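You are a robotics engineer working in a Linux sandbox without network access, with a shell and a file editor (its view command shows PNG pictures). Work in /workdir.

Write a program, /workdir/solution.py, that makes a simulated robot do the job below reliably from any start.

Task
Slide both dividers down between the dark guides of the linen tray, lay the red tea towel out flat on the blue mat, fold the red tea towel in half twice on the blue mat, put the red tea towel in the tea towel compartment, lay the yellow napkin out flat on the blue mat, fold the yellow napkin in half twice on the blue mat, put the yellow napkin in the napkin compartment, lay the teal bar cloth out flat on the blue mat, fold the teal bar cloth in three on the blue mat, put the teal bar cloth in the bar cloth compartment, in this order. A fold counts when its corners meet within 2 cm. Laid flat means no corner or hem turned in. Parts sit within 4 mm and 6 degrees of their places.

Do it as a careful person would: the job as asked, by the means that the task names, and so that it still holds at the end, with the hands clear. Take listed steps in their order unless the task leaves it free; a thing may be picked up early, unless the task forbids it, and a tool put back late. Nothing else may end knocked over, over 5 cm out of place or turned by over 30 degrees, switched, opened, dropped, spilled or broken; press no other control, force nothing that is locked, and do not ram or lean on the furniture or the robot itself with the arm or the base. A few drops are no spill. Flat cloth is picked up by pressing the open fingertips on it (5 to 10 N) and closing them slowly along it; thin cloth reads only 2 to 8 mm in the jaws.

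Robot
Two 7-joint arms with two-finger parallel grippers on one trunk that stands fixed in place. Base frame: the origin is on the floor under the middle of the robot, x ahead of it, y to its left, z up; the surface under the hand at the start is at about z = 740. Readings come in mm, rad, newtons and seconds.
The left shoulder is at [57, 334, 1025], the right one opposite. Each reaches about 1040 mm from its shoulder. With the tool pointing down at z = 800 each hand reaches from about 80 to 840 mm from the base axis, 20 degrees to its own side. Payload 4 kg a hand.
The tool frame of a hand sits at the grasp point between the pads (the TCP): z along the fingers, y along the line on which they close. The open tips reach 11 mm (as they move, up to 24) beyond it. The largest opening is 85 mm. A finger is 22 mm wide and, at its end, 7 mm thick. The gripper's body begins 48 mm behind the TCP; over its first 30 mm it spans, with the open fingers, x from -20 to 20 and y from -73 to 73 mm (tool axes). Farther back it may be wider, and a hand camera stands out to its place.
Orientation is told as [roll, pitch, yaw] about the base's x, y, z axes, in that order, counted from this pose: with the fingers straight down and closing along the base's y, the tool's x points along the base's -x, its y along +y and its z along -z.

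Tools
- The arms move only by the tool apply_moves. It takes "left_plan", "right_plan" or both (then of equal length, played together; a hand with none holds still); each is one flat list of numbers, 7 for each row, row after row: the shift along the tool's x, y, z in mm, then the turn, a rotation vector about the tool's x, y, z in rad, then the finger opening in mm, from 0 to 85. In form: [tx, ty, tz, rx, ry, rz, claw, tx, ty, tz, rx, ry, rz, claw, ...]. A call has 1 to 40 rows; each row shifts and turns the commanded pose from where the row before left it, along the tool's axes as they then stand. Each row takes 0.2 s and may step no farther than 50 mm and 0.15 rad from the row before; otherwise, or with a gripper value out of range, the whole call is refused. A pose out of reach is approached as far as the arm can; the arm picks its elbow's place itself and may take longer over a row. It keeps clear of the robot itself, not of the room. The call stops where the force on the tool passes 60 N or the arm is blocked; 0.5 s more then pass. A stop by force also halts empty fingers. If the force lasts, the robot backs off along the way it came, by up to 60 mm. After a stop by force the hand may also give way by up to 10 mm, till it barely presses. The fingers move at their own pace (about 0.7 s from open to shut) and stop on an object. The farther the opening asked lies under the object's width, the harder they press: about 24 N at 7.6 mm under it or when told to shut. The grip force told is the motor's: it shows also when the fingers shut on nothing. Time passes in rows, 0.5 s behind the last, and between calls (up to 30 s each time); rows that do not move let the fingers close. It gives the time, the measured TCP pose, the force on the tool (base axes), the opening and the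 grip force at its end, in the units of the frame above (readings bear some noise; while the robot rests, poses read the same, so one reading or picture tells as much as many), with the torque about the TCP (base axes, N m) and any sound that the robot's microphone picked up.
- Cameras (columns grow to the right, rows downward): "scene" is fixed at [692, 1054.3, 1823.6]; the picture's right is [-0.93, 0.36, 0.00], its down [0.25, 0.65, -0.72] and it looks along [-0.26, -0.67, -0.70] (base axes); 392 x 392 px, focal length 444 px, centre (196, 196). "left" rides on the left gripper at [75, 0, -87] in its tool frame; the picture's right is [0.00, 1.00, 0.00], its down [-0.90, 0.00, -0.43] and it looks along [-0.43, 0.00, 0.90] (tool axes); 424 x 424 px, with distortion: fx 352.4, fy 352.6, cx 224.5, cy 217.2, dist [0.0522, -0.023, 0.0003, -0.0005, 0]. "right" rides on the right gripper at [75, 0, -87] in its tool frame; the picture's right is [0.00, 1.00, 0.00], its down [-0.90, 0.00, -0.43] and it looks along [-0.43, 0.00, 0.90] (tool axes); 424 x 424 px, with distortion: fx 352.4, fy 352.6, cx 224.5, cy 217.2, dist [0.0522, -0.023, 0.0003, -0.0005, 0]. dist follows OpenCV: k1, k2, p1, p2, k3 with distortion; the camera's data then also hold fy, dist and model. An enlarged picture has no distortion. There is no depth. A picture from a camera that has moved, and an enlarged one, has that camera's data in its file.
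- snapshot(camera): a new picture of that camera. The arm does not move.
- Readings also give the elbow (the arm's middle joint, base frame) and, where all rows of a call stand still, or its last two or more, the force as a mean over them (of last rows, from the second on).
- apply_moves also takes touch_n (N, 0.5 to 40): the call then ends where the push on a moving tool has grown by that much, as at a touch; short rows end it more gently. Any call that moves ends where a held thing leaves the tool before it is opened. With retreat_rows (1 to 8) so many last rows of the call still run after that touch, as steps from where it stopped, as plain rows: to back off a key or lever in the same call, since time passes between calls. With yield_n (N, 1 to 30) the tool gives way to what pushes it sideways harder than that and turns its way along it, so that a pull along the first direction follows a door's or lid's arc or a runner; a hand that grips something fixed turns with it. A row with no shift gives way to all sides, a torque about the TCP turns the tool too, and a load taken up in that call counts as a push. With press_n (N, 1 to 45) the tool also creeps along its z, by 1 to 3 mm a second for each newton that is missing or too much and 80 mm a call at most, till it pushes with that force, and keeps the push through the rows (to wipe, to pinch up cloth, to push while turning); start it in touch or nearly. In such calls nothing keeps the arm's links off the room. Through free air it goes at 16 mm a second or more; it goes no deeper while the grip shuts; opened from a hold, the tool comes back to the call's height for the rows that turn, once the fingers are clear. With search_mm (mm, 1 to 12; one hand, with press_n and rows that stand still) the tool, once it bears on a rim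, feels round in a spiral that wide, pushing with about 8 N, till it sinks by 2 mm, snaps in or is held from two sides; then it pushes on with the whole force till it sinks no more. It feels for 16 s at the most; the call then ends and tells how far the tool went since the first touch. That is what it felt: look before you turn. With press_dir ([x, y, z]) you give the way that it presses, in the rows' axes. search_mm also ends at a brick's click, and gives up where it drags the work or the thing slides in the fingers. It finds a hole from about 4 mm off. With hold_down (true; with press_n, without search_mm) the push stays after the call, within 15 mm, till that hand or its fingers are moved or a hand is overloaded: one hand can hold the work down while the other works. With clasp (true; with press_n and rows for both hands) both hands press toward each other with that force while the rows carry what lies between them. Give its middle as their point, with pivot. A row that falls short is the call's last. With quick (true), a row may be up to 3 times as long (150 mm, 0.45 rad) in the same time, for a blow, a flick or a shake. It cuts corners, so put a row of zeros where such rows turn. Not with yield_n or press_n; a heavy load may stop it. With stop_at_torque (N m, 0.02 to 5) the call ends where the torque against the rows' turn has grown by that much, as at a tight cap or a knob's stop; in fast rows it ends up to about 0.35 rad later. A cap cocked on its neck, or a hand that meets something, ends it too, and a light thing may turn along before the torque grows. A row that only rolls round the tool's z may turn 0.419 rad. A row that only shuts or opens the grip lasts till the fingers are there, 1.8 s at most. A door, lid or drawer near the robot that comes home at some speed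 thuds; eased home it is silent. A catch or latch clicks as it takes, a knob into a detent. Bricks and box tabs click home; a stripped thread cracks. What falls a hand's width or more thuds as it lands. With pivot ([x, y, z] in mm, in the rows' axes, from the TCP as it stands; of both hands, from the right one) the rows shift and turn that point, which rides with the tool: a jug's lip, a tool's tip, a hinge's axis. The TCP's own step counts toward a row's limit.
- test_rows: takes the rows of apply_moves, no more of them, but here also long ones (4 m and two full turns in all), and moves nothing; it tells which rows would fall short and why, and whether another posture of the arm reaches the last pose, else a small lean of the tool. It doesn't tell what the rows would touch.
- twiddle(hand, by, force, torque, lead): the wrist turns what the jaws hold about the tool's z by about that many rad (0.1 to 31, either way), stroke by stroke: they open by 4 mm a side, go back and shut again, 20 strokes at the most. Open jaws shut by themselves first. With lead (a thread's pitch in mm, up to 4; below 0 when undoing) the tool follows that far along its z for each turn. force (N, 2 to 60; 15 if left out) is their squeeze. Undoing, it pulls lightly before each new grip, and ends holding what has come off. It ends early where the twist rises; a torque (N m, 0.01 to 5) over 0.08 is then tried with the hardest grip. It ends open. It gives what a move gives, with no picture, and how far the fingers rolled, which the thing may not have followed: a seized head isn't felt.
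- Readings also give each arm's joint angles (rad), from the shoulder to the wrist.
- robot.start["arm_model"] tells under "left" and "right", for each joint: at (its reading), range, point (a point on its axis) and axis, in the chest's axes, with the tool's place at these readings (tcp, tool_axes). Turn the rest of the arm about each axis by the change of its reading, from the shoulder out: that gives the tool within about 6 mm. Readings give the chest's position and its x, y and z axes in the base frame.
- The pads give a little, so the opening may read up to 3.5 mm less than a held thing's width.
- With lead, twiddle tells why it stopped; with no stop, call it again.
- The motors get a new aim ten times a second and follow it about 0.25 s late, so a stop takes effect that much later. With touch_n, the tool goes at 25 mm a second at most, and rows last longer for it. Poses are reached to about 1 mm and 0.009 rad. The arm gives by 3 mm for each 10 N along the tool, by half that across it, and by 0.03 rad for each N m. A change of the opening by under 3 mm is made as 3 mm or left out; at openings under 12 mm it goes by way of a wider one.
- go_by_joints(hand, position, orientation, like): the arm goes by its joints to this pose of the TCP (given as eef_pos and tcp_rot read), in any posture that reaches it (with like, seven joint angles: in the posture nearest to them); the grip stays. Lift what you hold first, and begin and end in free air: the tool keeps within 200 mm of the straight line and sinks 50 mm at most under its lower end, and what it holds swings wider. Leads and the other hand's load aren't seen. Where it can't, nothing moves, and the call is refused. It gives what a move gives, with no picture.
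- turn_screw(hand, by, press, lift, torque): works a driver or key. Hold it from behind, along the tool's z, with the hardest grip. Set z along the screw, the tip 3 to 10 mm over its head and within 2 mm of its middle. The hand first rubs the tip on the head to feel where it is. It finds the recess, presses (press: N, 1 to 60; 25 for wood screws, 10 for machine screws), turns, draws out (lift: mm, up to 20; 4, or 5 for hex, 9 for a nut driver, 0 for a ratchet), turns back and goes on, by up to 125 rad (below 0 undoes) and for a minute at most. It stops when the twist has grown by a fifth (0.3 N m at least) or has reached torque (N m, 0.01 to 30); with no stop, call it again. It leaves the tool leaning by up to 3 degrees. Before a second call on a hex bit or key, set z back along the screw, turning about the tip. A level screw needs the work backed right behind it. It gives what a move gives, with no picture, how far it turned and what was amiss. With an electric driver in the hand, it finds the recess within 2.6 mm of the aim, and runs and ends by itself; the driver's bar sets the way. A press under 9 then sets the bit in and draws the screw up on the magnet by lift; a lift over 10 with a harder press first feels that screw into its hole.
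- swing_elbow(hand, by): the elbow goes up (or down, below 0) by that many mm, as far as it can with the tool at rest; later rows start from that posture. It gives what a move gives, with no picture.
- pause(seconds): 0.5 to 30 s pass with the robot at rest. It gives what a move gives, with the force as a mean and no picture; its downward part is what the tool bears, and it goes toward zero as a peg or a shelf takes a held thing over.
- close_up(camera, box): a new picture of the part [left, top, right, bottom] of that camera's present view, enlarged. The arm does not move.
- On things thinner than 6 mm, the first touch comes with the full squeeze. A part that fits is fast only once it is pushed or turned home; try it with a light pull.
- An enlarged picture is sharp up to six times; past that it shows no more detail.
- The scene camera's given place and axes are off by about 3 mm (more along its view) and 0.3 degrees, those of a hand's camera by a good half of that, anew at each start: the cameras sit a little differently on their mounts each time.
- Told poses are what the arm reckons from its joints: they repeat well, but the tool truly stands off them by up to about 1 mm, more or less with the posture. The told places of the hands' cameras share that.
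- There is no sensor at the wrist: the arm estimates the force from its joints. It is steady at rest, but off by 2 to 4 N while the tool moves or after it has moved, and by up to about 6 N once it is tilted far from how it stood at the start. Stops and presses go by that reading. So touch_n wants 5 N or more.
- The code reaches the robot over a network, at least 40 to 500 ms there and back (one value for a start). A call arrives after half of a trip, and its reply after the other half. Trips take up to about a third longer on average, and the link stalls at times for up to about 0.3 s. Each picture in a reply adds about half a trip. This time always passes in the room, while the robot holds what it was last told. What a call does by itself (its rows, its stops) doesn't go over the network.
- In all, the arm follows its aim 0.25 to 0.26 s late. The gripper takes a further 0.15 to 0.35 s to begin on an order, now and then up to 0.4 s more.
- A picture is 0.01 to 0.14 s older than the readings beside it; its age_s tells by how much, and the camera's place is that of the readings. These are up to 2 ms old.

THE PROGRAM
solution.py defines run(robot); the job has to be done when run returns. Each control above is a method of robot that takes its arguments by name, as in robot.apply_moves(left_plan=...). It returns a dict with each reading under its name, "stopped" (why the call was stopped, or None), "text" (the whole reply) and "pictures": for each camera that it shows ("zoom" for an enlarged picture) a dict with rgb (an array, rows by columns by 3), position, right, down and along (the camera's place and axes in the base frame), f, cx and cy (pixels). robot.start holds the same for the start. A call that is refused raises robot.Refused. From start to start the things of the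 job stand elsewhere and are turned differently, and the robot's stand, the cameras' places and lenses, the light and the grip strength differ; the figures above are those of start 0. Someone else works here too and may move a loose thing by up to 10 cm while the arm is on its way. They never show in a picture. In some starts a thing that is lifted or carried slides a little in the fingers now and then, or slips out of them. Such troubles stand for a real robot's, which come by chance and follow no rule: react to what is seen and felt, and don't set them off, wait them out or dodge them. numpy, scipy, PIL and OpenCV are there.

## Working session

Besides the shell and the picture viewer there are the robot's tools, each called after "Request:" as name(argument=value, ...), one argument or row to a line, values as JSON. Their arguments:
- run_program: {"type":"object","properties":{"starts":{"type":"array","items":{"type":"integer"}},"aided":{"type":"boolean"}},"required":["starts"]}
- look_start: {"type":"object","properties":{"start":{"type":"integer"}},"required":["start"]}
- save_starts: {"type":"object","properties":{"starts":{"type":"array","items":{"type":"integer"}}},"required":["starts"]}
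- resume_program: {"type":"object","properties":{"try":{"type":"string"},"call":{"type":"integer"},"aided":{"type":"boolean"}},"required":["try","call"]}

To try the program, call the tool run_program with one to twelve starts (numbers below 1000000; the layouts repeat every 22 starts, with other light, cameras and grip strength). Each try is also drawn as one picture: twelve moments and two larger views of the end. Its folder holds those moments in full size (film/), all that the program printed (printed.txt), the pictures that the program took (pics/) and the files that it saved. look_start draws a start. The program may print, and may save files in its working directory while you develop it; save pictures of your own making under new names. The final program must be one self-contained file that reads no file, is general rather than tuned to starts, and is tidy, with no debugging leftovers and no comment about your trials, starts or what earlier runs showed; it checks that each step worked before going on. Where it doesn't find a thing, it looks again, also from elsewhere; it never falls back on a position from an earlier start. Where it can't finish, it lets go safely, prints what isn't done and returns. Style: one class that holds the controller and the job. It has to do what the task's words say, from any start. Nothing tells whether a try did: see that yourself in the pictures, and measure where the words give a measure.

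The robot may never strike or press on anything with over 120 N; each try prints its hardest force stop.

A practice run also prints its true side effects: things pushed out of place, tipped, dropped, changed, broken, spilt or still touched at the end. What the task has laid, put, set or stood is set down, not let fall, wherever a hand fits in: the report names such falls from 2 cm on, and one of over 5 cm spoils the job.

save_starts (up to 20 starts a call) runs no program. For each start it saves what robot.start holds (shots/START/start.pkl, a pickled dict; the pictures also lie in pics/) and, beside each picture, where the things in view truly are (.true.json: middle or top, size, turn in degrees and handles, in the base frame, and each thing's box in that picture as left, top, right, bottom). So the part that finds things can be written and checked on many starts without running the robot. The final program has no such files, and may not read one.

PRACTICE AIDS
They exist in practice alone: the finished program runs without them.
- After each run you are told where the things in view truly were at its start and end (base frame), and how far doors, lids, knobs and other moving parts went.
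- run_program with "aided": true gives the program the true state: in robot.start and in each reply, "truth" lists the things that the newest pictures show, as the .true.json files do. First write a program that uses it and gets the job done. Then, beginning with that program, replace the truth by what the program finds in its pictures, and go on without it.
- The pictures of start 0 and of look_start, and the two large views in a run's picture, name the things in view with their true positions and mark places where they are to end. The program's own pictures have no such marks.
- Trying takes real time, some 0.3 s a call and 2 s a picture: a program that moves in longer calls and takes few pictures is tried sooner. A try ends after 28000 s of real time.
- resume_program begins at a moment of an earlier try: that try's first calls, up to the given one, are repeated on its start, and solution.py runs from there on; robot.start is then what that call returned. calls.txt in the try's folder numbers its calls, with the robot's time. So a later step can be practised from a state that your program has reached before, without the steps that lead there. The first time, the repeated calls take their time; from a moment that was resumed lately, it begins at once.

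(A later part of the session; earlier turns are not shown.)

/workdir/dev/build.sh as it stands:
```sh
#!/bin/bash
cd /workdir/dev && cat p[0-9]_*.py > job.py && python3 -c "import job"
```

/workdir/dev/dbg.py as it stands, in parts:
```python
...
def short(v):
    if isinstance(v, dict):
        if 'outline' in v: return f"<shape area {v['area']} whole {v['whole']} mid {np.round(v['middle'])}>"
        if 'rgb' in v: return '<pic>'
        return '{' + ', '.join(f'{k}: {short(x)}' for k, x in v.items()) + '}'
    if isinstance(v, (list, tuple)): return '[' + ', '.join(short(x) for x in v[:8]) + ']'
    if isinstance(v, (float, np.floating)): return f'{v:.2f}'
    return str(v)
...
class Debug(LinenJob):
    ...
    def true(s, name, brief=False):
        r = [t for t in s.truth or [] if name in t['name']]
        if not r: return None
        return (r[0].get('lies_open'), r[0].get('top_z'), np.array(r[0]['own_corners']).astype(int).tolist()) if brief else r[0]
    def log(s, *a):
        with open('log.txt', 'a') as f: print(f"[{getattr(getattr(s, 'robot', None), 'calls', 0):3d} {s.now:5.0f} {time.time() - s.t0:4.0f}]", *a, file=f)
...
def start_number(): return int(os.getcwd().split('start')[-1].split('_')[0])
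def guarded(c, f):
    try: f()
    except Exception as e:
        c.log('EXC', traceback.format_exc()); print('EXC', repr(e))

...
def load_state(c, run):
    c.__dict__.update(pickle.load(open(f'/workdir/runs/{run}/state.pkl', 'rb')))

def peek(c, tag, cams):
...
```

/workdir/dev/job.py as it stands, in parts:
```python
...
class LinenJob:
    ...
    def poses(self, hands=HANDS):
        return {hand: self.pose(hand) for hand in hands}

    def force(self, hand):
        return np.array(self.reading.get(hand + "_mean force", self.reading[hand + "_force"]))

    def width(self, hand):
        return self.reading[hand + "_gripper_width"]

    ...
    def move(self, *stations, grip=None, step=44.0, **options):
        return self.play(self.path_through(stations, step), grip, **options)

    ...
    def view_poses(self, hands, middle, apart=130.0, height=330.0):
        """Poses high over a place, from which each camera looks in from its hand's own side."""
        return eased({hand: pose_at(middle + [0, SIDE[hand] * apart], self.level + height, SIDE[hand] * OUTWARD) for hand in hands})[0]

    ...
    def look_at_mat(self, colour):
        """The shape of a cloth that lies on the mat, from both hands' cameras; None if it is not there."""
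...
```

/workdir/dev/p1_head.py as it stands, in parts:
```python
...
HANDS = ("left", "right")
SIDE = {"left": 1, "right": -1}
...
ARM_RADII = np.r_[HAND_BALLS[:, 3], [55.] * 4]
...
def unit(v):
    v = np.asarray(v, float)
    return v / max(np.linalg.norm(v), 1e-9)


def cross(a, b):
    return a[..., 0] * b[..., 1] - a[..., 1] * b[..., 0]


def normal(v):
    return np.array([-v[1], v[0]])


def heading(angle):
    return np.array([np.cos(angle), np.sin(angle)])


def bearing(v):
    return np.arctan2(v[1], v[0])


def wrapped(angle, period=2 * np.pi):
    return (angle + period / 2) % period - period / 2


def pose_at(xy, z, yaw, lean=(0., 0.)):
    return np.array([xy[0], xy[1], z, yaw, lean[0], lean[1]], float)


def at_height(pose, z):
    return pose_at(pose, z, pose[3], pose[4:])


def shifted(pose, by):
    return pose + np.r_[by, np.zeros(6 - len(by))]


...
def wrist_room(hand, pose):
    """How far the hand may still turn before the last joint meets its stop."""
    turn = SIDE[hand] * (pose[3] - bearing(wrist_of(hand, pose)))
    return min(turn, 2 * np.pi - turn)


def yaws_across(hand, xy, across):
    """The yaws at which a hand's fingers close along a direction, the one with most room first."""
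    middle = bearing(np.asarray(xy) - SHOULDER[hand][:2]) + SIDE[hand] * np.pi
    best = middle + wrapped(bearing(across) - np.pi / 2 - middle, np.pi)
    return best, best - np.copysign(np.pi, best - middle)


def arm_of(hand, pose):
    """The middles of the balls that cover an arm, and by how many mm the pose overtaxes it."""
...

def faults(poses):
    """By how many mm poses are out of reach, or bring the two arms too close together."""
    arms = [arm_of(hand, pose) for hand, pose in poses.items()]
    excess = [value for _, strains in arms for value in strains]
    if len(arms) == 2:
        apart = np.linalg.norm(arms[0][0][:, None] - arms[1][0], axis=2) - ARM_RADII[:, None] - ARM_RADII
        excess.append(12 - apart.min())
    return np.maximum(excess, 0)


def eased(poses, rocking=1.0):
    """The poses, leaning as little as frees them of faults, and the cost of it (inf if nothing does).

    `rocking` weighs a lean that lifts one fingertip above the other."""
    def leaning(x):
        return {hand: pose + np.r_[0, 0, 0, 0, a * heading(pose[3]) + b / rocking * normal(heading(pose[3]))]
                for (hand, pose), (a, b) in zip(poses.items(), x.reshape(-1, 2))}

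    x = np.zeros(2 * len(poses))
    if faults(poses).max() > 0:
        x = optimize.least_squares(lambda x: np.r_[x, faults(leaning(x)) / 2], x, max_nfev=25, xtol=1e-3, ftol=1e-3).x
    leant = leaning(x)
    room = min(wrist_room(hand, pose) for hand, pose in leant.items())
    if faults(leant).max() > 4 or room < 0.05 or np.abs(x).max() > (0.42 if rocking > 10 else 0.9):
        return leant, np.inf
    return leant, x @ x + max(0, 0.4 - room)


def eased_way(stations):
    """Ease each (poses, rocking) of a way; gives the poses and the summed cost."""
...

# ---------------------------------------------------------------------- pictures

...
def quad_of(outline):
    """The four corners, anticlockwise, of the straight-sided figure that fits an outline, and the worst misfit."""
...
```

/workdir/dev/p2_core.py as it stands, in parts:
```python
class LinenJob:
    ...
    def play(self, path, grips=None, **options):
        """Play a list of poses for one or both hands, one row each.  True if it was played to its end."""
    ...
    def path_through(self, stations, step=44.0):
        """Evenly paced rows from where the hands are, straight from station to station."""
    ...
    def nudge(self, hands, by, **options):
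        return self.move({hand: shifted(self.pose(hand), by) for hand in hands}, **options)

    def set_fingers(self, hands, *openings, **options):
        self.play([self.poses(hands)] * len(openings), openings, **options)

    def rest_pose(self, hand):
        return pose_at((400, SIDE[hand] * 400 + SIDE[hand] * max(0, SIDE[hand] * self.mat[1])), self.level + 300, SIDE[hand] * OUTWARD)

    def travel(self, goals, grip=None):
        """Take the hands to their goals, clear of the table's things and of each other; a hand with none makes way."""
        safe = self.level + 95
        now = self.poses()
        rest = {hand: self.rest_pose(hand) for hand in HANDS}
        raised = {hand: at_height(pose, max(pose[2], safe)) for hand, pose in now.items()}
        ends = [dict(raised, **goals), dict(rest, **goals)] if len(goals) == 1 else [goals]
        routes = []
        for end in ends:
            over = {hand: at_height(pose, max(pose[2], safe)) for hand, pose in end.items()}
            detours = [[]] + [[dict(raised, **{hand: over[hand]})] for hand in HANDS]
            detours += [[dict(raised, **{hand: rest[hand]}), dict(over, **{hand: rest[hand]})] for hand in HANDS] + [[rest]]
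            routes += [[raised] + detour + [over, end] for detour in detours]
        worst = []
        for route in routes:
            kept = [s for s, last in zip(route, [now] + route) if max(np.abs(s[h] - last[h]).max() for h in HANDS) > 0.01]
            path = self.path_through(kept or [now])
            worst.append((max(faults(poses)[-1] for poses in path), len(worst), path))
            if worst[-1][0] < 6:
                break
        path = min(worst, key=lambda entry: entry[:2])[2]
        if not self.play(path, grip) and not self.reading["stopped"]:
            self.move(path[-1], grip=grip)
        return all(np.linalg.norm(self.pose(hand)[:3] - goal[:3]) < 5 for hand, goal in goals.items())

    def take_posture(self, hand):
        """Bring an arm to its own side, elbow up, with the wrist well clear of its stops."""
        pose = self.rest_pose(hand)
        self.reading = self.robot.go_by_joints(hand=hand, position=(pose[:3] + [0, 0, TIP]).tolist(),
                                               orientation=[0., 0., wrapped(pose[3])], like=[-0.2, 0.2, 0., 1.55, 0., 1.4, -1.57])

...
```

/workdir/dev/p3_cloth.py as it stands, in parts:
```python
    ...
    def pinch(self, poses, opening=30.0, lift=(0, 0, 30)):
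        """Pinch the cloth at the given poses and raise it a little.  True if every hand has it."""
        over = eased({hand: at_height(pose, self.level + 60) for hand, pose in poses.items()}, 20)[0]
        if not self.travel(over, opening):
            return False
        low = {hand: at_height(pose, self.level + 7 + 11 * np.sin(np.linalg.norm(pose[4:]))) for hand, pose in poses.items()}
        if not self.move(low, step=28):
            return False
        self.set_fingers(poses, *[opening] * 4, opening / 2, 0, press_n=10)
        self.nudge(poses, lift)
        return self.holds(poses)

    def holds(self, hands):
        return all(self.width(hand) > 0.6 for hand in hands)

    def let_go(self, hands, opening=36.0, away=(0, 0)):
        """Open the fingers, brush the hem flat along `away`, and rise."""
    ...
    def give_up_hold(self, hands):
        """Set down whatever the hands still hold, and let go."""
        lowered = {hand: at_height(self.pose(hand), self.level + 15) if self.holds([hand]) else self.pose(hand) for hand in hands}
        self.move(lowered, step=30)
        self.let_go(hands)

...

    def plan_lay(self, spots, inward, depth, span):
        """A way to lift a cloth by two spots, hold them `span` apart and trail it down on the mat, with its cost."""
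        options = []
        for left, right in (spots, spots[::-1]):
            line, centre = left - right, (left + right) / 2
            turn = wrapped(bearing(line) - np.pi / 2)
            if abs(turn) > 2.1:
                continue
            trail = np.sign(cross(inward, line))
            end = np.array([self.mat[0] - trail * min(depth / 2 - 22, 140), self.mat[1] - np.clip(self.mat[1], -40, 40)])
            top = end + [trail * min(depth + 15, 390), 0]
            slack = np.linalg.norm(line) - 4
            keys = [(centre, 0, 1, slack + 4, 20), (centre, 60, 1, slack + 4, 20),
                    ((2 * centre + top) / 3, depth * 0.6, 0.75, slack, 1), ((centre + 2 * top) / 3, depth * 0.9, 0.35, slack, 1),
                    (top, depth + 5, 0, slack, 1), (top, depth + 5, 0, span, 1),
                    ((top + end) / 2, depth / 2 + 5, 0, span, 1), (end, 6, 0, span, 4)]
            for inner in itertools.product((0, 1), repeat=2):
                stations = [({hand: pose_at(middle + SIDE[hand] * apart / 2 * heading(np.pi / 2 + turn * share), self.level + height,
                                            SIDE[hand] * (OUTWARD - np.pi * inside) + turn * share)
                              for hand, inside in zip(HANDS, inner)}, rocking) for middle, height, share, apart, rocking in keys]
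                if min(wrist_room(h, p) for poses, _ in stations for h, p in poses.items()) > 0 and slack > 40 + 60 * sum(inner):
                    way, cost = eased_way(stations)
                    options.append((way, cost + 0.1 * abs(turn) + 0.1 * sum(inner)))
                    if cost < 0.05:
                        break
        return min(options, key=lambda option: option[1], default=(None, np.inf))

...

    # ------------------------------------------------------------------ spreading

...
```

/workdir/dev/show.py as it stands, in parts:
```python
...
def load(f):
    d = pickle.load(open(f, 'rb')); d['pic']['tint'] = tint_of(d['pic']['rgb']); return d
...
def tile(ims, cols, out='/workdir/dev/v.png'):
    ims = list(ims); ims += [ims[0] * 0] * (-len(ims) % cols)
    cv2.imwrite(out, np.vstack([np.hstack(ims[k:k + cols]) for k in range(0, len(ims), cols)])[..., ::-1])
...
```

```bash
cd /workdir; python3 - <<'E'
import re
s=open('dev/p3_cloth.py').read()
a=s.index('    def plan_lay('); b=s.index('    # ------------------------------------------------------------------ spreading')
new='''    def plan_lay(self, spots, inward, depth, span, landings, tilt=0.0):
        """A way to lift a cloth by two spots, hold them `span` apart and trail it down, with its cost.

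        The cloth lies toward `inward`.  A landing is the way of the trail, the place where it ends, and its cost."""
        drafts = []
        for (left, right), (trail, end, price) in itertools.product((spots, spots[::-1]), landings):
            line, centre = left - right, (left + right) / 2
            outward = -np.sign(cross(line, inward)) * normal(line)
            turn = wrapped(bearing(trail) - bearing(outward))
            top = end - min(depth + 15, 430) * trail
            slack = np.linalg.norm(line) - 4
            keys = [(centre, 0, 0, slack + 4, 0, 20), (centre, 60, 0, slack + 4, 0, 20),
                    ((2 * centre + top) / 3, max(depth * 0.6, 70), 0.25, slack, 0, 1), ((centre + 2 * top) / 3, depth * 0.9, 0.65, slack, 0, 1),
                    (top, depth + 5, 1, slack, 0, 1), (top, depth + 5, 1, span, 0, 1),
                    ((top + end) / 2, depth / 2 + 5, 1, span, tilt / 2, 1), (end, 6 + 12 * tilt, 1, span, tilt, 4)]
            for yaws in itertools.product(yaws_across("left", left, outward), yaws_across("right", right, outward)):
                stations = [({hand: pose_at(middle + SIDE[hand] * apart / 2 * heading(bearing(line) + turn * share),
                                            self.level + height, yaw + turn * share, lean * trail)
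                              for hand, yaw in zip(HANDS, yaws)}, rocking) for middle, height, share, apart, lean, rocking in keys]
                drafts.append((stations, price + 0.1 * abs(turn)))
        return best_way(drafts)

    def line_of_hands(self):
        return self.pose("left")[:2] - self.pose("right")[:2]

    def tension(self):
        return (self.force("right") - self.force("left"))[:2] @ unit(self.line_of_hands()) / 2

    def stretch(self, longest):
        """Part the hands till the cloth between them is just taut; gives by how much they have parted."""
        line = self.line_of_hands()
        for _ in range(3):
            room = longest - np.linalg.norm(self.line_of_hands())
            parted = {hand: shifted(self.pose(hand), SIDE[hand] * room / 2 * unit(line)) for hand in HANDS}
            if room < 5 or self.move(parted, step=5, touch_n=5) or self.tension() > 1.8 or not self.holds(HANDS):
                break
        return self.line_of_hands() - line - (1.5 * np.clip(self.tension(), 0, 14) + 2) * unit(line)

    def lay_by_two(self, way, opening, longest=None):
        """Follow a way from plan_lay; with `longest`, the span is found by pulling."""
        if self.pinch(way[0], opening) and self.move(*way[2:6]):
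            if longest:
                more = self.stretch(longest)
                way = way[:5] + [eased({hand: shifted(pose_at(pose, pose[2], pose[3]), SIDE[hand] * more / 2)
                                        for hand, pose in poses.items()}, 2)[0] for poses in way[5:]]
            if self.move(*way[5:], step=34):
                self.let_go(HANDS)
                return True
        self.give_up_hold(HANDS)
        return False

'''
open('dev/p3_cloth.py','w').write(s[:a]+new+s[b:])
s=open('dev/p1_head.py').read()
a=s.index('# ---------------------------------------------------------------------- pictures')
new='''def best_way(drafts, tries=4):
    """Of drafts (stations, price), the eased way that costs least, and its cost."""
    rough = [price + sum(faults(poses).sum() for poses, _ in stations[::2] + stations[-1:]) / 400 for stations, price in drafts]
    best = None, np.inf
    for index in np.argsort(rough):
        stations, price = drafts[index]
        if tries and price < best[1] - 0.05 and min(wrist_room(h, p) for poses, _ in stations for h, p in poses.items()) > 0:
            way, cost = eased_way(stations)
            best = min(best, (way, cost + price), key=lambda option: option[1])
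            tries -= 1
    return best


'''
open('dev/p1_head.py','w').write(s[:a]+new+s[a:])
E
dev/build.sh; cat > solution.py <<'E'
import sys; sys.path.insert(0, '/workdir/dev')
from dbg import *
def run(robot):
    n = start_number(); c = Debug(robot); load_state(c, f'008_start{n}')
    colour = 'yellow'
    def look(tag):
        s = c.look_at_mat(colour); T = c.true(colour); c.log('RES', tag, T['own_corners'], T['top_z']); return quad_of(s['outline'])[0]
    def halve(q, axis, opening):
        k = np.argmin((q + np.roll(q, -1, 0)) @ axis); q = np.roll(q, -k, 0)
        mids = np.array([q[0] + q[3], q[1] + q[2]]) / 2; u = unit(mids[1] - mids[0]); spots = mids + [13 * u, -13 * u]
        depth = np.linalg.norm(q[0] - q[3]) / 2
        way, cost = c.plan_lay(spots, axis, depth, np.linalg.norm(spots[0] - spots[1]) - 1, [(-axis, spots.mean(0) - axis * depth / 2, 0)], 0.4)
        c.log('cost', cost, way[0], way[-1])
        def pk(tag): peek(c, tag, HANDS); c.log('PK', tag, c.true(colour, True), c.width('left'), c.width('right'))
        c.pinch(way[0], opening); pk('lift'); c.move(*way[2:6]); pk('top'); c.move(*way[5:], step=30); pk('end'); c.let_go(HANDS, 24); pk('up')
    def go():
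        q = look('start'); halve(q, np.array([0, 1.]), 40); q = look('2')
    guarded(c, go)
E
```

```text
(no output)
```

Request:
resume_program(
  try="012_start7",
  call=94,
  aided=true,
)

```text
start 7: the program ran to its end; ended at 231 s after 23 calls; force stops 0; side effects: none; picture: runs/015_start7/film.png
truly, at the start (base frame, mm): bamboo divider middle [719.0, -91.0, 766.0], turned -89.0 degrees; bamboo divider middle [769.0, -90.0, 766.0], turned -89.0 degrees; red tea towel middle [657.0, 391.0, 756.0], its own corners [[744.0, 446.0, 741.0], [776.0, 400.0, 747.0], [711.0, 297.0, 741.0], [520.0, 414.0, 741.0]], 26% lying open; blue mat top [490.0, -40.0, 742.0], turned -90.0 degrees; tea towel compartment top [726.0, -460.0, 748.0], turned -90.0 degrees; yellow napkin middle [386.0, 358.0, 754.0], its own corners [[361.0, 448.0, 741.0], [349.0, 323.0, 742.0], [443.0, 237.0, 741.0], [426.0, 473.0, 741.0]], 37% lying open; napkin compartment top [545.0, -460.0, 748.0], turned -90.0 degrees; teal bar cloth middle [806.0, 103.0, 762.0], its own corners [[868.0, 118.0, 743.0], [797.0, 29.0, 744.0], [870.0, 92.0, 747.0], [753.0, 225.0, 744.0]], 26% lying open; bar cloth compartment top [394.0, -460.0, 748.0], turned -90.0 degrees; bamboo linen tray middle [575.0, -460.0, 764.0], turned -90.0 degrees; divider rest middle [744.0, -90.0, 750.0], turned -89.0 degrees
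truly, at the end (base frame, mm): bamboo divider middle [719.0, -91.0, 766.0], turned -89.0 degrees; bamboo divider middle [769.0, -90.0, 766.0], turned -89.0 degrees; red tea towel middle [657.0, 391.0, 756.0], its own corners [[744.0, 446.0, 741.0], [776.0, 400.0, 747.0], [711.0, 297.0, 741.0], [520.0, 414.0, 741.0]], 26% lying open; blue mat top [490.0, -40.0, 742.0], turned -90.0 degrees; tea towel compartment top [726.0, -460.0, 748.0], turned -90.0 degrees; yellow napkin middle [426.0, -7.0, 751.0], its own corners [[387.0, 78.0, 743.0], [400.0, 30.0, 742.0], [359.0, 49.0, 746.0], [367.0, 51.0, 768.0]], 27% lying open; napkin compartment top [545.0, -460.0, 748.0], turned -90.0 degrees; teal bar cloth middle [806.0, 103.0, 762.0], its own corners [[868.0, 118.0, 743.0], [797.0, 29.0, 744.0], [870.0, 92.0, 747.0], [753.0, 225.0, 744.0]], 26% lying open; bar cloth compartment top [394.0, -460.0, 748.0], turned -90.0 degrees; divider rest middle [744.0, -90.0, 750.0], turned -89.0 degrees
```

```bash
cd /workdir; cat > dev/rep.sh <<'E'
#!/bin/bash
# rep.sh RUN PEEKCOLS SCALE : peeks above, looks below
cd /workdir; r=${1:-$(ls runs | tail -1)}
grep -E "RES|PK|EXC|cost|stopp|REFUS" runs/$r/log.txt | cut -c1-230
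python3 - $r ${2:-4} ${3:-0.6} <<'P'
import sys; sys.path.insert(0,'/workdir/dev')
from show import *
r,cols,sc=sys.argv[1],int(sys.argv[2]),float(sys.argv[3]); n=int(424*sc)
ims=[]
P=[cv2.imread(f)[...,::-1] for f in sorted(glob.glob(f'/workdir/runs/{r}/peek*.png'))]
for k in range(max([len(p)//424 for p in P],default=0)): ims+=[cv2.resize(p[424*k:424*k+424],(n,n),interpolation=cv2.INTER_AREA) for p in P if len(p)>424*k]
for f in sorted(glob.glob(f'/workdir/runs/{r}/look*.pkl'))[1:]:
    red='red' in pickle.load(open(f,'rb'))['colour']
    ims.append(cv2.resize(look(f,half=230 if red else 150,step=(460 if red else 300)/n,label=False),(n,n)))
tile(ims,cols)
P
E
chmod +x dev/rep.sh; dev/rep.sh "" 5 0.6
```

```text
[  3   199    3] RES start [[352.0, 138.0, 743.0], [356.0, -136.0, 743.0], [362.0, -135.0, 757.0], [368.0, 131.0, 759.0]] 759.0
[  3   199    3] cost 0.11115548521224332 {'left': array([367.16,   1.04, 742.  ,   0.  ,  -0.06,   0.  ]), 'right': array([479.1 ,   1.12, 742.  ,  -3.14,   0.05,  -0.  ])} {'left': array([367.66, -66.83, 752.8 ,   0.  ,  -0.05, 
[ 10   220   54] PK lift (0.43, 786.0, [[353, 122, 743], [360, -120, 743], [361, -115, 754], [369, 115, 759]]) 2.1 3.3
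[ 13   222   65] PK top (0.08, 898.0, [[387, 112, 743], [386, 70, 742], [362, 67, 762], [372, 108, 766]]) 2.1 3.3
[ 16   224   82] PK end (0.25, 768.0, [[387, 78, 743], [400, 31, 742], [359, 48, 746], [367, 51, 768]]) 2.1 3.3
[ 20   227   93] PK up (0.27, 768.0, [[387, 78, 743], [400, 30, 742], [359, 49, 746], [367, 51, 768]]) 24.0 24.3
[ 21   231   97]     . apply 40  l[377 -65 878] w85.2 F[-2.1 -0.1  0.8] r[ 490 -170 1096] w85.2 F[-0.8 -1.3  2.1] stops so far: 1 stopped in row 18 (left hand): the arm was blocked (arm near the other arm); the commanded pose is n
[ 23   231   98] RES 2 [[387.0, 78.0, 743.0], [400.0, 30.0, 742.0], [359.0, 49.0, 746.0], [367.0, 51.0, 768.0]] 768.0
```

View /workdir/dev/v.png

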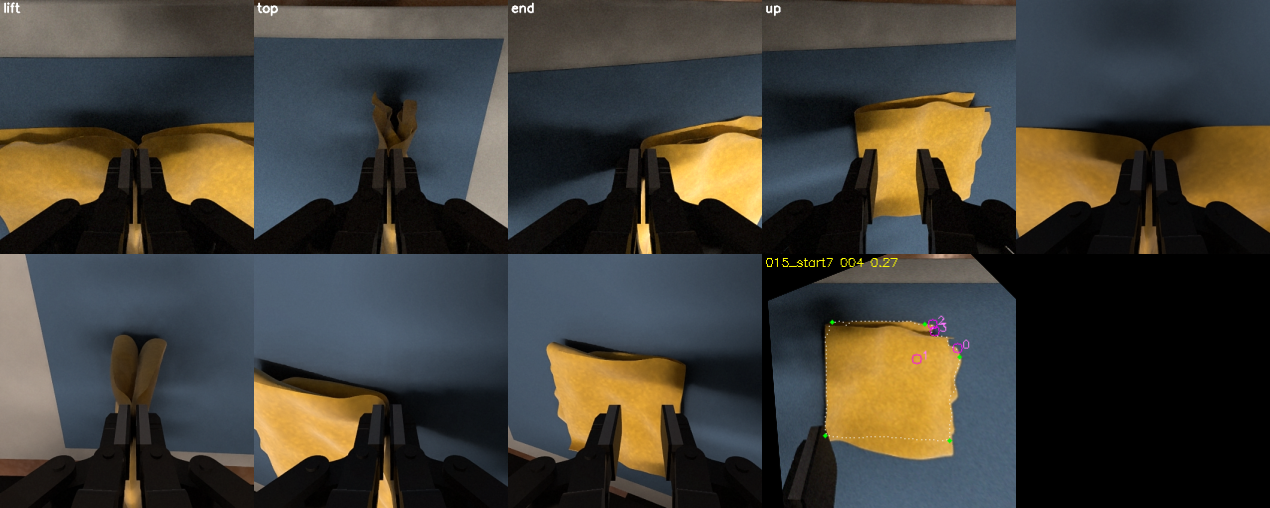

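```bash
cd /workdir; python3 - <<'E'
s=open('dev/p1_head.py').read()
a=s.index('def faults('); b=s.index('def eased(')
s=s[:a]+'''def gap_between(first, second):
    return (np.linalg.norm(first[:, None] - second, axis=2) - ARM_RADII[:, None] - ARM_RADII).min()


def faults(poses, gap=12.0):
    """By how many mm poses are out of reach, or bring the two arms too close together."""
    arms = [arm_of(hand, pose) for hand, pose in poses.items()]
    excess = [value for _, strains in arms for value in strains]
    if len(arms) == 2:
        excess.append(gap - gap_between(arms[0][0], arms[1][0]))
    return np.maximum(excess, 0)


def tip_rise(opening):
    """How far the fingertips draw back as they open."""
    return 57 * (1 - np.sqrt(1 - (opening / 114 - 0.1) ** 2))


'''+s[b:]
open('dev/p1_head.py','w').write(s)
s=open('dev/p2_core.py').read()
a=s.index('    def travel('); b=s.index('    def take_posture(')
s=s[:a]+'''    def route(self, goals):
        """Rows to the goals, clear of the table's things and of each other; a hand with no goal makes way."""
        safe = self.level + 95
        now = self.poses()
        rest = {hand: self.rest_pose(hand) for hand in HANDS}
        raised = {hand: at_height(pose, max(pose[2], safe)) for hand, pose in now.items()}

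        def parted(poses):
            apart = 30 * unit(poses["left"][:2] - poses["right"][:2]) + [0, 110]
            return {hand: shifted(pose, SIDE[hand] * apart) for hand, pose in poses.items()}

        options = []
        for end in [dict(raised, **goals), dict(rest, **goals)] if len(goals) == 1 else [goals]:
            over = {hand: at_height(pose, max(pose[2], safe)) for hand, pose in end.items()}
            for detour in ([], [parted(raised)], [parted(over)], [parted(raised), parted(over)], [parted(raised), rest, parted(over)]):
                stations = [raised] + detour + [over, end]
                kept = [s for s, last in zip(stations, [now] + stations) if max(np.abs(s[h] - last[h]).max() for h in HANDS) > 0.01]
                path = self.path_through(kept or [now])
                excess = np.array([faults(poses, 45) for poses in path])
                risk = (excess[:, -1] ** 2).sum() / 150 + np.maximum(excess[:, :-1] - 15, 0).sum() / 30
                options.append((risk + len(path), path))
                if risk < 1:
                    break
        return min(options, key=lambda option: option[0])[1]

    def travel(self, goals, grip=None):
        """Take the hands to their goals, by way of their rest poses if need be.  True once they are there."""
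        for again in (False, True):
            if again:
                self.nudge(HANDS, [0, 0, 20])
                for hand in HANDS:
                    self.move({hand: shifted(self.pose(hand), [0, SIDE[hand] * 120])})
                self.move({hand: self.rest_pose(hand) for hand in HANDS})
            path = self.route(goals)
            if not self.play(path, grip) and not self.reading["stopped"]:
                self.move(path[-1], grip=grip)
            if all(np.linalg.norm(self.pose(hand)[:3] - goal[:3]) < 5 for hand, goal in goals.items()):
                return True
        return False

'''+s[b:]
open('dev/p2_core.py','w').write(s)
s=open('dev/p3_cloth.py').read()
s=s.replace("self.level + 7 + 11 * np.sin(np.linalg.norm(pose[4:])))","self.level + 7 + 11 * np.sin(np.linalg.norm(pose[4:])) - tip_rise(opening))")
s=s.replace("self.set_fingers(poses, *[opening] * 4, opening / 2, 0, press_n=10)","self.set_fingers(poses, *[opening] * 4, *np.arange(opening - 5, 13, -5), 0, press_n=10)")
open('dev/p3_cloth.py','w').write(s)
E
dev/build.sh; cat > solution.py <<'E'
import sys; sys.path.insert(0, '/workdir/dev')
from dbg import *
def run(robot):
    n = start_number(); c = Debug(robot); load_state(c, f'008_start{n}')
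    colour = 'yellow'
    def look(tag):
        s = c.look_at_mat(colour); T = c.true(colour); c.log('RES', tag, T['own_corners'], T['top_z']); return quad_of(s['outline'])[0]
    def halve(q, axis, opening, peeks):
        k = np.argmin((q + np.roll(q, -1, 0)) @ axis); q = np.roll(q, -k, 0)
        mids = np.array([q[0] + q[3], q[1] + q[2]]) / 2; u = unit(mids[1] - mids[0]); spots = mids + [13 * u, -13 * u]
        depth = np.linalg.norm(q[0] - q[3]) / 2
        way, cost = c.plan_lay(spots, axis, depth + 10, np.linalg.norm(spots[0] - spots[1]) - 1, [(-axis, spots.mean(0) - axis * depth / 2, 0)], 0.4)
        c.log('cost', cost, short(way[0]), short(way[-1]))
        def pk(tag):
            if peeks: peek(c, tag, HANDS)
            else: c.robot.snapshot(camera='left')
            c.log('PK', tag, c.true(colour, True), c.width('left'), c.width('right'))
        c.pinch(way[0], opening); pk('lift'); c.move(*way[2:6]); pk('top'); c.move(*way[5:], step=30); pk('end'); c.let_go(HANDS, 24); pk('up')
    def go():
        q = look('start'); halve(q, np.array([0, 1.]), 50, 0); q = look('1'); halve(q, np.array([1., 0]), 66, 1); q = look('2')
    guarded(c, go)
E
```

```text
(no output)
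```

Request:
resume_program(
  try="008_start7",
  call=81,
  aided=true,
)

```text
start 7: the program ran to its end; ended at 218 s after 37 calls; force stops 0; side effects: none; picture: runs/016_start7/film.png
truly, at the start (base frame, mm): bamboo divider middle [719.0, -91.0, 766.0], turned -89.0 degrees; bamboo divider middle [769.0, -90.0, 766.0], turned -89.0 degrees; red tea towel middle [657.0, 391.0, 756.0], its own corners [[744.0, 446.0, 741.0], [776.0, 400.0, 747.0], [711.0, 297.0, 741.0], [520.0, 414.0, 741.0]], 26% lying open; blue mat top [490.0, -40.0, 742.0], turned -90.0 degrees; tea towel compartment top [726.0, -460.0, 748.0], turned -90.0 degrees; yellow napkin middle [386.0, 358.0, 754.0], its own corners [[361.0, 448.0, 741.0], [349.0, 323.0, 742.0], [443.0, 237.0, 741.0], [426.0, 473.0, 741.0]], 37% lying open; napkin compartment top [545.0, -460.0, 748.0], turned -90.0 degrees; teal bar cloth middle [806.0, 103.0, 762.0], its own corners [[868.0, 118.0, 743.0], [797.0, 29.0, 744.0], [870.0, 92.0, 747.0], [753.0, 225.0, 744.0]], 26% lying open; bar cloth compartment top [394.0, -460.0, 748.0], turned -90.0 degrees; bamboo linen tray middle [575.0, -460.0, 764.0], turned -90.0 degrees; divider rest middle [744.0, -90.0, 750.0], turned -89.0 degrees
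truly, at the end (base frame, mm): bamboo divider middle [719.0, -91.0, 766.0], turned -89.0 degrees; bamboo divider middle [769.0, -90.0, 766.0], turned -89.0 degrees; red tea towel middle [657.0, 391.0, 756.0], its own corners [[744.0, 446.0, 741.0], [776.0, 400.0, 747.0], [711.0, 297.0, 741.0], [520.0, 414.0, 741.0]], 26% lying open; blue mat top [490.0, -40.0, 742.0], turned -90.0 degrees; tea towel compartment top [726.0, -460.0, 748.0], turned -90.0 degrees; yellow napkin middle [459.0, -22.0, 749.0], its own corners [[493.0, 48.0, 756.0], [508.0, 42.0, 743.0], [521.0, 42.0, 743.0], [522.0, 38.0, 749.0]], 26% lying open; napkin compartment top [545.0, -460.0, 748.0], turned -90.0 degrees; teal bar cloth middle [806.0, 103.0, 762.0], its own corners [[868.0, 118.0, 743.0], [797.0, 29.0, 744.0], [870.0, 92.0, 747.0], [753.0, 225.0, 744.0]], 26% lying open; bar cloth compartment top [394.0, -460.0, 748.0], turned -90.0 degrees; divider rest middle [744.0, -90.0, 750.0], turned -89.0 degrees
```

```bash
cd /workdir; dev/rep.sh "" 5 0.6
```

```text
[  3   170    2] RES start [[359.0, 139.0, 743.0], [365.0, -137.0, 743.0], [627.0, -136.0, 748.0], [623.0, 133.0, 743.0]] 755.0
[  3   170    2] cost 0.0046103623568204775 {left: [371.21   0.38 742.     3.14  -0.     0.  ], right: [615.05  -0.66 742.    -3.15  -0.     0.  ]} {left: [371.71 -68.5  752.8    3.14  -0.    -0.4 ], right: [614.55 -68.5  752.8   
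[  8   183   24] PK lift (0.75, 783.0, [[355, 102, 743], [355, -104, 743], [622, -115, 748], [622, 98, 743]]) 2.1 2.1
[ 10   185   31] PK top (0.12, 909.0, [[355, 89, 788], [362, 88, 782], [623, 83, 773], [620, 90, 785]]) 2.1 2.1
[ 12   188   40] PK end (0.45, 766.0, [[352, 39, 746], [352, 34, 745], [624, 44, 745], [622, 40, 751]]) 2.1 2.1
[ 15   191   48] PK up (0.49, 757.0, [[352, 40, 747], [351, 35, 746], [622, 44, 745], [620, 40, 751]]) 24.0 24.0
[ 18   195   53] RES 1 [[352.0, 40.0, 747.0], [351.0, 35.0, 746.0], [622.0, 44.0, 745.0], [620.0, 40.0, 751.0]] 757.0
[ 18   195   53] cost 0.19765499527961816 {left: [488.52  28.56 742.     4.74  -0.     0.08], right: [491.05 -74.57 742.    -4.69   0.    -0.08]} {left: [420.57  28.08 752.8    4.71  -0.4    0.08], right: [420.57 -74.08 752.8   -4
[ 24   207   87] PK lift (0.36, 797.0, [[390, 45, 746], [387, 39, 747], [588, 39, 744], [586, 35, 751]]) 3.3 2.4
[ 27   209  100] PK top (0.08, 922.0, [[579, 39, 787], [579, 40, 785], [593, 35, 784], [597, 32, 792]]) 3.3 2.4
[ 30   213  120] PK end (0.21, 777.0, [[494, 45, 756], [510, 38, 743], [522, 38, 743], [524, 33, 748]]) 3.3 2.4
[ 34   216  130] PK up (0.26, 761.0, [[493, 48, 756], [508, 42, 743], [521, 42, 743], [522, 38, 749]]) 24.0 24.3
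[ 37   218  134] RES 2 [[493.0, 48.0, 756.0], [508.0, 42.0, 743.0], [521.0, 42.0, 743.0], [522.0, 38.0, 749.0]] 761.0
```

View /workdir/dev/v.png

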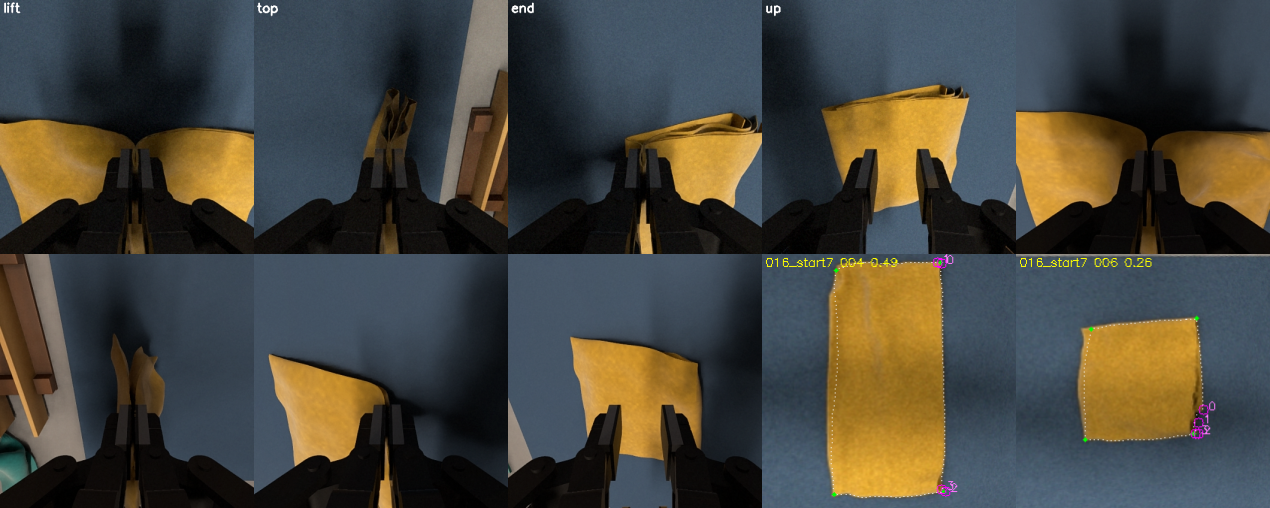

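```bash
cd /workdir; python3 - <<'E'
import cv2,numpy as np
ims=[]
for k,(x,y) in zip((2,3,4),((130,120),(270,130),(220,110))):
    a=cv2.imread(f'runs/016_start7/peek{k:02d}.png')[y:y+140,x:x+150]; ims.append(np.clip(cv2.resize(a,None,fx=3,fy=3,interpolation=cv2.INTER_CUBIC)*1.5,0,255).astype(np.uint8))
cv2.imwrite('dev/v.png',np.hstack(ims))
E
```

```text
(no output)
```

View /workdir/dev/v.png

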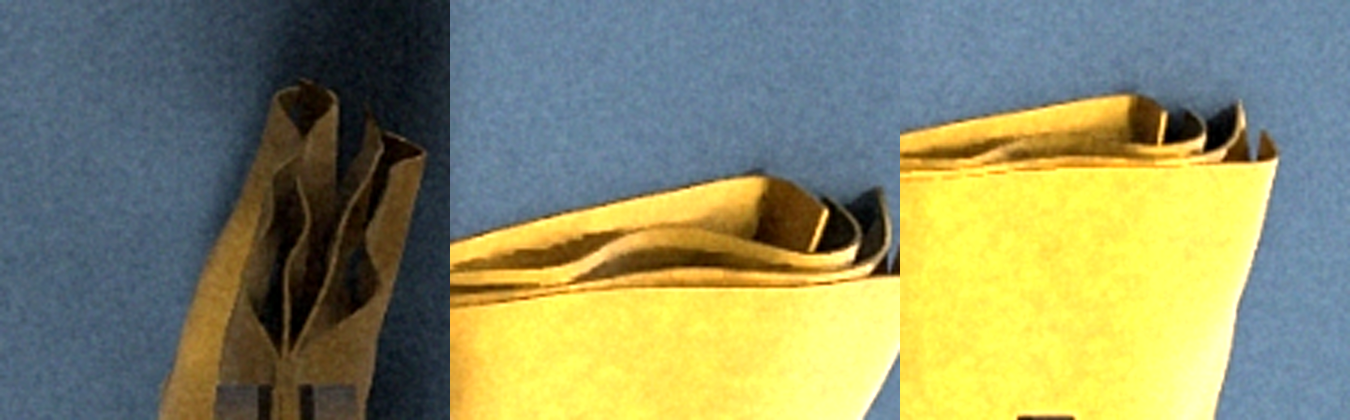

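```bash
cd /workdir; cat > solution.py <<'E'
import sys; sys.path.insert(0, '/workdir/dev')
from dbg import *
def run(robot):
    n = start_number(); c = Debug(robot); load_state(c, f'008_start{n}')
    colour = 'yellow'
    def look(tag):
        s = c.look_at_mat(colour); T = c.true(colour); c.log('RES', tag, T['own_corners'], T['top_z']); return quad_of(s['outline'])[0]
    h = 'right'
    def pk(tag): peek(c, tag, [h]); c.log('PK', tag, c.true(colour, True), c.width(h))
    def carry(q, axis, opening, s, goal):
        k = np.argmin((q + np.roll(q, -1, 0)) @ axis); q = np.roll(q, -k, 0)
        inward = normal(unit(q[1] - q[0])); D = np.linalg.norm(q[3] + q[2] - q[0] - q[1]) / 2
        spot = (q[0] + q[1]) / 2 + (opening / 2 - 2) * inward; hang = D - opening + 8
        yaw = yaws_across(h, spot, inward)[0]; yaw2 = yaw + wrapped(bearing(axis) - bearing(inward))
        end = goal + [s * (hang - D / 2), 0]; t = np.array([s, 0.]); floor = 748
        c.travel({'left': c.rest_pose('left')})
        c.pinch({h: pose_at(spot, c.level, yaw)}, opening, (0, 0, 20)); pk('lift')
        c.move({h: pose_at(spot + inward * hang * 0.7, c.level + hang + 75, yaw)}); pk('hang')
        c.move({h: pose_at(end - t * (hang + 12), floor + hang + 70, yaw2)}); pk('over')
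        c.move({h: pose_at(end - t * (hang + 4), floor + hang + 10, yaw2)}, {h: pose_at(end, floor + 12, yaw2, 0.4 * t)}, step=25); pk('end')
        c.let_go([h], 36); pk('up')
        c.travel(c.view_poses([h], goal, 30, 200), 85); pk('view')
    def go():
        q = look('start'); carry(q, np.array([1., 0]), 44, 1, np.array([545., -460]))
    guarded(c, go)
E
```

```text
(no output)
```

Request:
resume_program(
  try="016_start7",
  call=118,
  aided=true,
)

```text
start 7: the program ran to its end; ended at 250 s after 20 calls; force stops 0; side effects: none; picture: runs/017_start7/film.png
truly, at the start (base frame, mm): bamboo divider middle [719.0, -91.0, 766.0], turned -89.0 degrees; bamboo divider middle [769.0, -90.0, 766.0], turned -89.0 degrees; red tea towel middle [657.0, 391.0, 756.0], its own corners [[744.0, 446.0, 741.0], [776.0, 400.0, 747.0], [711.0, 297.0, 741.0], [520.0, 414.0, 741.0]], 26% lying open; blue mat top [490.0, -40.0, 742.0], turned -90.0 degrees; tea towel compartment top [726.0, -460.0, 748.0], turned -90.0 degrees; yellow napkin middle [386.0, 358.0, 754.0], its own corners [[361.0, 448.0, 741.0], [349.0, 323.0, 742.0], [443.0, 237.0, 741.0], [426.0, 473.0, 741.0]], 37% lying open; napkin compartment top [545.0, -460.0, 748.0], turned -90.0 degrees; teal bar cloth middle [806.0, 103.0, 762.0], its own corners [[868.0, 118.0, 743.0], [797.0, 29.0, 744.0], [870.0, 92.0, 747.0], [753.0, 225.0, 744.0]], 26% lying open; bar cloth compartment top [394.0, -460.0, 748.0], turned -90.0 degrees; bamboo linen tray middle [575.0, -460.0, 764.0], turned -90.0 degrees; divider rest middle [744.0, -90.0, 750.0], turned -89.0 degrees
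truly, at the end (base frame, mm): bamboo divider middle [719.0, -91.0, 766.0], turned -89.0 degrees; bamboo divider middle [769.0, -90.0, 766.0], turned -89.0 degrees; red tea towel middle [657.0, 391.0, 756.0], its own corners [[744.0, 446.0, 741.0], [776.0, 400.0, 747.0], [711.0, 297.0, 741.0], [520.0, 414.0, 741.0]], 26% lying open; blue mat top [490.0, -40.0, 742.0], turned -90.0 degrees; tea towel compartment top [726.0, -460.0, 748.0], turned -90.0 degrees; yellow napkin middle [550.0, -459.0, 755.0], its own corners [[482.0, -391.0, 750.0], [478.0, -395.0, 751.0], [498.0, -390.0, 751.0], [504.0, -394.0, 749.0]], 24% lying open; napkin compartment top [545.0, -460.0, 748.0], turned -90.0 degrees; teal bar cloth middle [806.0, 103.0, 762.0], its own corners [[868.0, 118.0, 743.0], [797.0, 29.0, 744.0], [870.0, 92.0, 747.0], [753.0, 225.0, 744.0]], 26% lying open; bar cloth compartment top [394.0, -460.0, 748.0], turned -90.0 degrees; bamboo linen tray middle [575.0, -460.0, 764.0], turned -90.0 degrees
```

```bash
cd /workdir; dev/rep.sh "" 3 0.9
```

```text
[  3   219    2] RES start [[493.0, 48.0, 756.0], [508.0, 42.0, 743.0], [521.0, 42.0, 743.0], [522.0, 38.0, 749.0]] 761.0
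[  9   234   32] PK lift (0.23, 776.0, [[480, 47, 756], [494, 41, 743], [509, 41, 743], [510, 37, 750]]) 6.9
[ 11   236   41] PK hang (0.09, 936.0, [[457, 44, 822], [445, 43, 818], [459, 54, 819], [470, 49, 821]]) 4.8
[ 13   239   53] PK over (0.08, 936.0, [[472, -401, 821], [462, -397, 813], [477, -390, 816], [486, -396, 821]]) 4.8
[ 15   242   69] PK end (0.2, 785.0, [[483, -391, 751], [478, -395, 751], [498, -390, 751], [505, -394, 750]]) 4.8
[ 18   245   81] PK up (0.24, 792.0, [[482, -391, 750], [478, -395, 751], [498, -390, 751], [504, -394, 749]]) 36.0
[ 20   250   87] PK view (0.24, 793.0, [[482, -391, 750], [478, -395, 751], [498, -390, 751], [504, -394, 749]]) 84.9
```

View /workdir/dev/v.png

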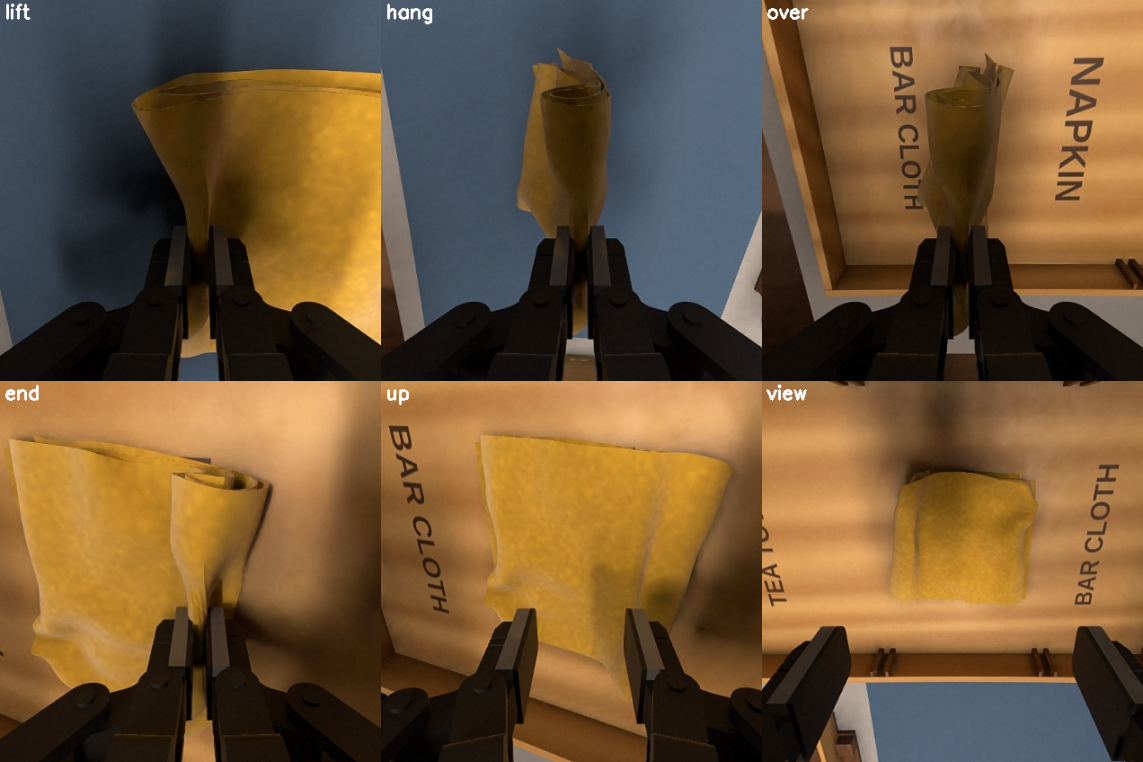

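```bash
cd /workdir; cat > solution.py <<'E'
import sys; sys.path.insert(0, '/workdir/dev')
from dbg import *
def run(robot):
    n = start_number(); c = Debug(robot); load_state(c, f'008_start{n}')
    colour = 'yellow'
    def look(tag):
        s = c.look_at_mat(colour); T = c.true(colour); c.log('RES', tag, T['own_corners'], T['top_z']); return quad_of(s['outline'])[0]
    def T():
        c.robot.snapshot(camera='left'); return np.array(c.true(colour)['own_corners'])
    def go():
        q = look('start'); axis = np.array([1., 0])
        k = np.argmin((q + np.roll(q, -1, 0)) @ axis); q = np.roll(q, -k, 0)
        mids = np.array([q[0] + q[3], q[1] + q[2]]) / 2; u = unit(mids[1] - mids[0]); spots = mids + [13 * u, -13 * u] + 5 * axis
        depth = np.linalg.norm(q[0] - q[3]) / 2
        way, cost = c.plan_lay(spots, axis, depth + 10, np.linalg.norm(spots[0] - spots[1]) - 1, [(-axis, spots.mean(0) - axis * depth / 2, 0)], 0.4)
        c.pinch(way[0], 66); c.move(*way[2:6]); top = way[5]; hang = depth - 30
        def at(x, z, tilt=0): return {h: np.array([x, p[1], c.level + z, p[3], -tilt, p[5]]) for h, p in top.items()}
        for name, keys in (('45', [(0, 10, 0), (1.0 * hang + 10, -hang + 10, .4)]),
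                           ('shallow', [(0, 12, 0), (110, -25, 0), (110 + hang - 25, -hang + 10, .4)]),
                           ('30', [(0, 12, 0), (1.9 * hang, -hang + 10, .4)]),
                           ('shallow tilt', [(0, 12, .8), (110, -25, .8), (110 + hang - 25, -hang + 14, .8)]),
                           ('deep then drag', [(0, 10, 0), (45, -30, 0), (120, -30, 0), (120 + hang - 30, -hang + 10, .4)]),
                           ('45', [(0, 10, 0), (1.0 * hang + 10, -hang + 10, .4)])):
            c.move(at(590, hang + 40, keys[0][2])); h = T()
            c.move(*[at(590 - x, hang + z, t) for x, z, t in keys], step=30); e = T()
            c.log('RES', name, 'hang len', c.level + hang + 40 - h[:, 2], 'x', h[:, 0], 'landed', e[:, 0] - e[3, 0], 'z', e[:, 2] - 742, 'y', e[:, 1] - e[3, 1], 'reach', e[3, 0] - 590 + keys[-1][0])
            c.move(at(e[3, 0], hang + 30))
    guarded(c, go)
E
```

```text
(no output)
```

Request:
resume_program(
  try="016_start7",
  call=99,
  aided=true,
)

```text
start 7: the program ran to its end; ended at 272 s after 38 calls; force stops 0; side effects: table napkin is still touched; picture: runs/018_start7/film.png
truly, at the start (base frame, mm): bamboo divider middle [719.0, -91.0, 766.0], turned -89.0 degrees; bamboo divider middle [769.0, -90.0, 766.0], turned -89.0 degrees; red tea towel middle [657.0, 391.0, 756.0], its own corners [[744.0, 446.0, 741.0], [776.0, 400.0, 747.0], [711.0, 297.0, 741.0], [520.0, 414.0, 741.0]], 26% lying open; blue mat top [490.0, -40.0, 742.0], turned -90.0 degrees; tea towel compartment top [726.0, -460.0, 748.0], turned -90.0 degrees; yellow napkin middle [386.0, 358.0, 754.0], its own corners [[361.0, 448.0, 741.0], [349.0, 323.0, 742.0], [443.0, 237.0, 741.0], [426.0, 473.0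, 741.0]], 37% lying open; napkin compartment top [545.0, -460.0, 748.0], turned -90.0 degrees; teal bar cloth middle [806.0, 103.0, 762.0], its own corners [[868.0, 118.0, 743.0], [797.0, 29.0, 744.0], [870.0, 92.0, 747.0], [753.0, 225.0, 744.0]], 26% lying open; bar cloth compartment top [394.0, -460.0, 748.0], turned -90.0 degrees; bamboo linen tray middle [575.0, -460.0, 764.0], turned -90.0 degrees; divider rest middle [744.0, -90.0, 750.0], turned -89.0 degrees
truly, at the end (base frame, mm): bamboo divider middle [719.0, -91.0, 766.0], turned -89.0 degrees; bamboo divider middle [769.0, -90.0, 766.0], turned -89.0 degrees; red tea towel middle [657.0, 391.0, 756.0], its own corners [[744.0, 446.0, 741.0], [776.0, 400.0, 747.0], [711.0, 297.0, 741.0], [520.0, 414.0, 741.0]], 26% lying open; blue mat top [490.0, -40.0, 742.0], turned -90.0 degrees; tea towel compartment top [726.0, -460.0, 748.0], turned -90.0 degrees; yellow napkin middle [575.0, -24.0, 832.0], its own corners [[578.0, 57.0, 777.0], [570.0, 45.0, 769.0], [587.0, 29.0, 768.0], [589.0, 23.0, 775.0]], 8% lying open; napkin compartment top [545.0, -460.0, 748.0], turned -90.0 degrees; teal bar cloth middle [806.0, 103.0, 762.0], its own corners [[868.0, 118.0, 743.0], [797.0, 29.0, 744.0], [870.0, 92.0, 747.0], [753.0, 225.0, 744.0]], 26% lying open; divider rest middle [744.0, -90.0, 750.0], turned -89.0 degrees; bamboo linen tray middle [575.0, -460.0, 764.0], turned -90.0 degrees
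```

```bash
cd /workdir; grep -E "RES|EXC|stopp" runs/$(ls runs | tail -1)/log.txt | cut -c1-250
```

```text
[  3   196    3] RES start [[352.0, 40.0, 747.0], [351.0, 35.0, 746.0], [622.0, 44.0, 745.0], [620.0, 40.0, 751.0]] 757.0
[ 12   223  105] RES 45 hang len [103.99 107.99 109.99 101.99] x [580. 577. 589. 595.] landed [-17. -15.   9.   0.] z [14.  1.  9. 14.] y [31. 20.  3.  0.] reach 95.98883987025138
[ 17   230  140] RES shallow hang len [107.99 104.99 110.99 101.99] x [587. 586. 602. 606.] landed [-20. -10.   7.   0.] z [15.  2. 20. 24.] y [37. 24.  4.  0.] reach 97.98883987025138
[ 22   236  177] RES 30 hang len [102.99 104.99 109.99 102.99] x [583. 581. 596. 600.] landed [-17.  -6.   7.   0.] z [15.  3. 23. 25.] y [33. 23.  4.  0.] reach 97.17879575347763
[ 27   250  245] RES shallow tilt hang len [105.99 107.99 107.99  97.99] x [598. 596. 608. 610.] landed [-12.   9.  10.   0.] z [ 7.  1.  9. 11.] y [40. 19.  2.  0.] reach 98.98883987025138
[ 32   260  295] RES deep then drag hang len [103.99 110.99 112.99 104.99] x [586. 580. 590. 594.] landed [-20.   5.   6.   0.] z [4. 1. 8. 9.] y [43. 17.  4.  0.] reach 101.98883987025138
[ 37   268  335] RES 45 hang len [101.99 109.99 111.99 103.99] x [598. 591. 599. 603.] landed [-19.   0.   6.   0.] z [4. 1. 6. 7.] y [38. 17.  5.  0.] reach 101.98883987025138
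```

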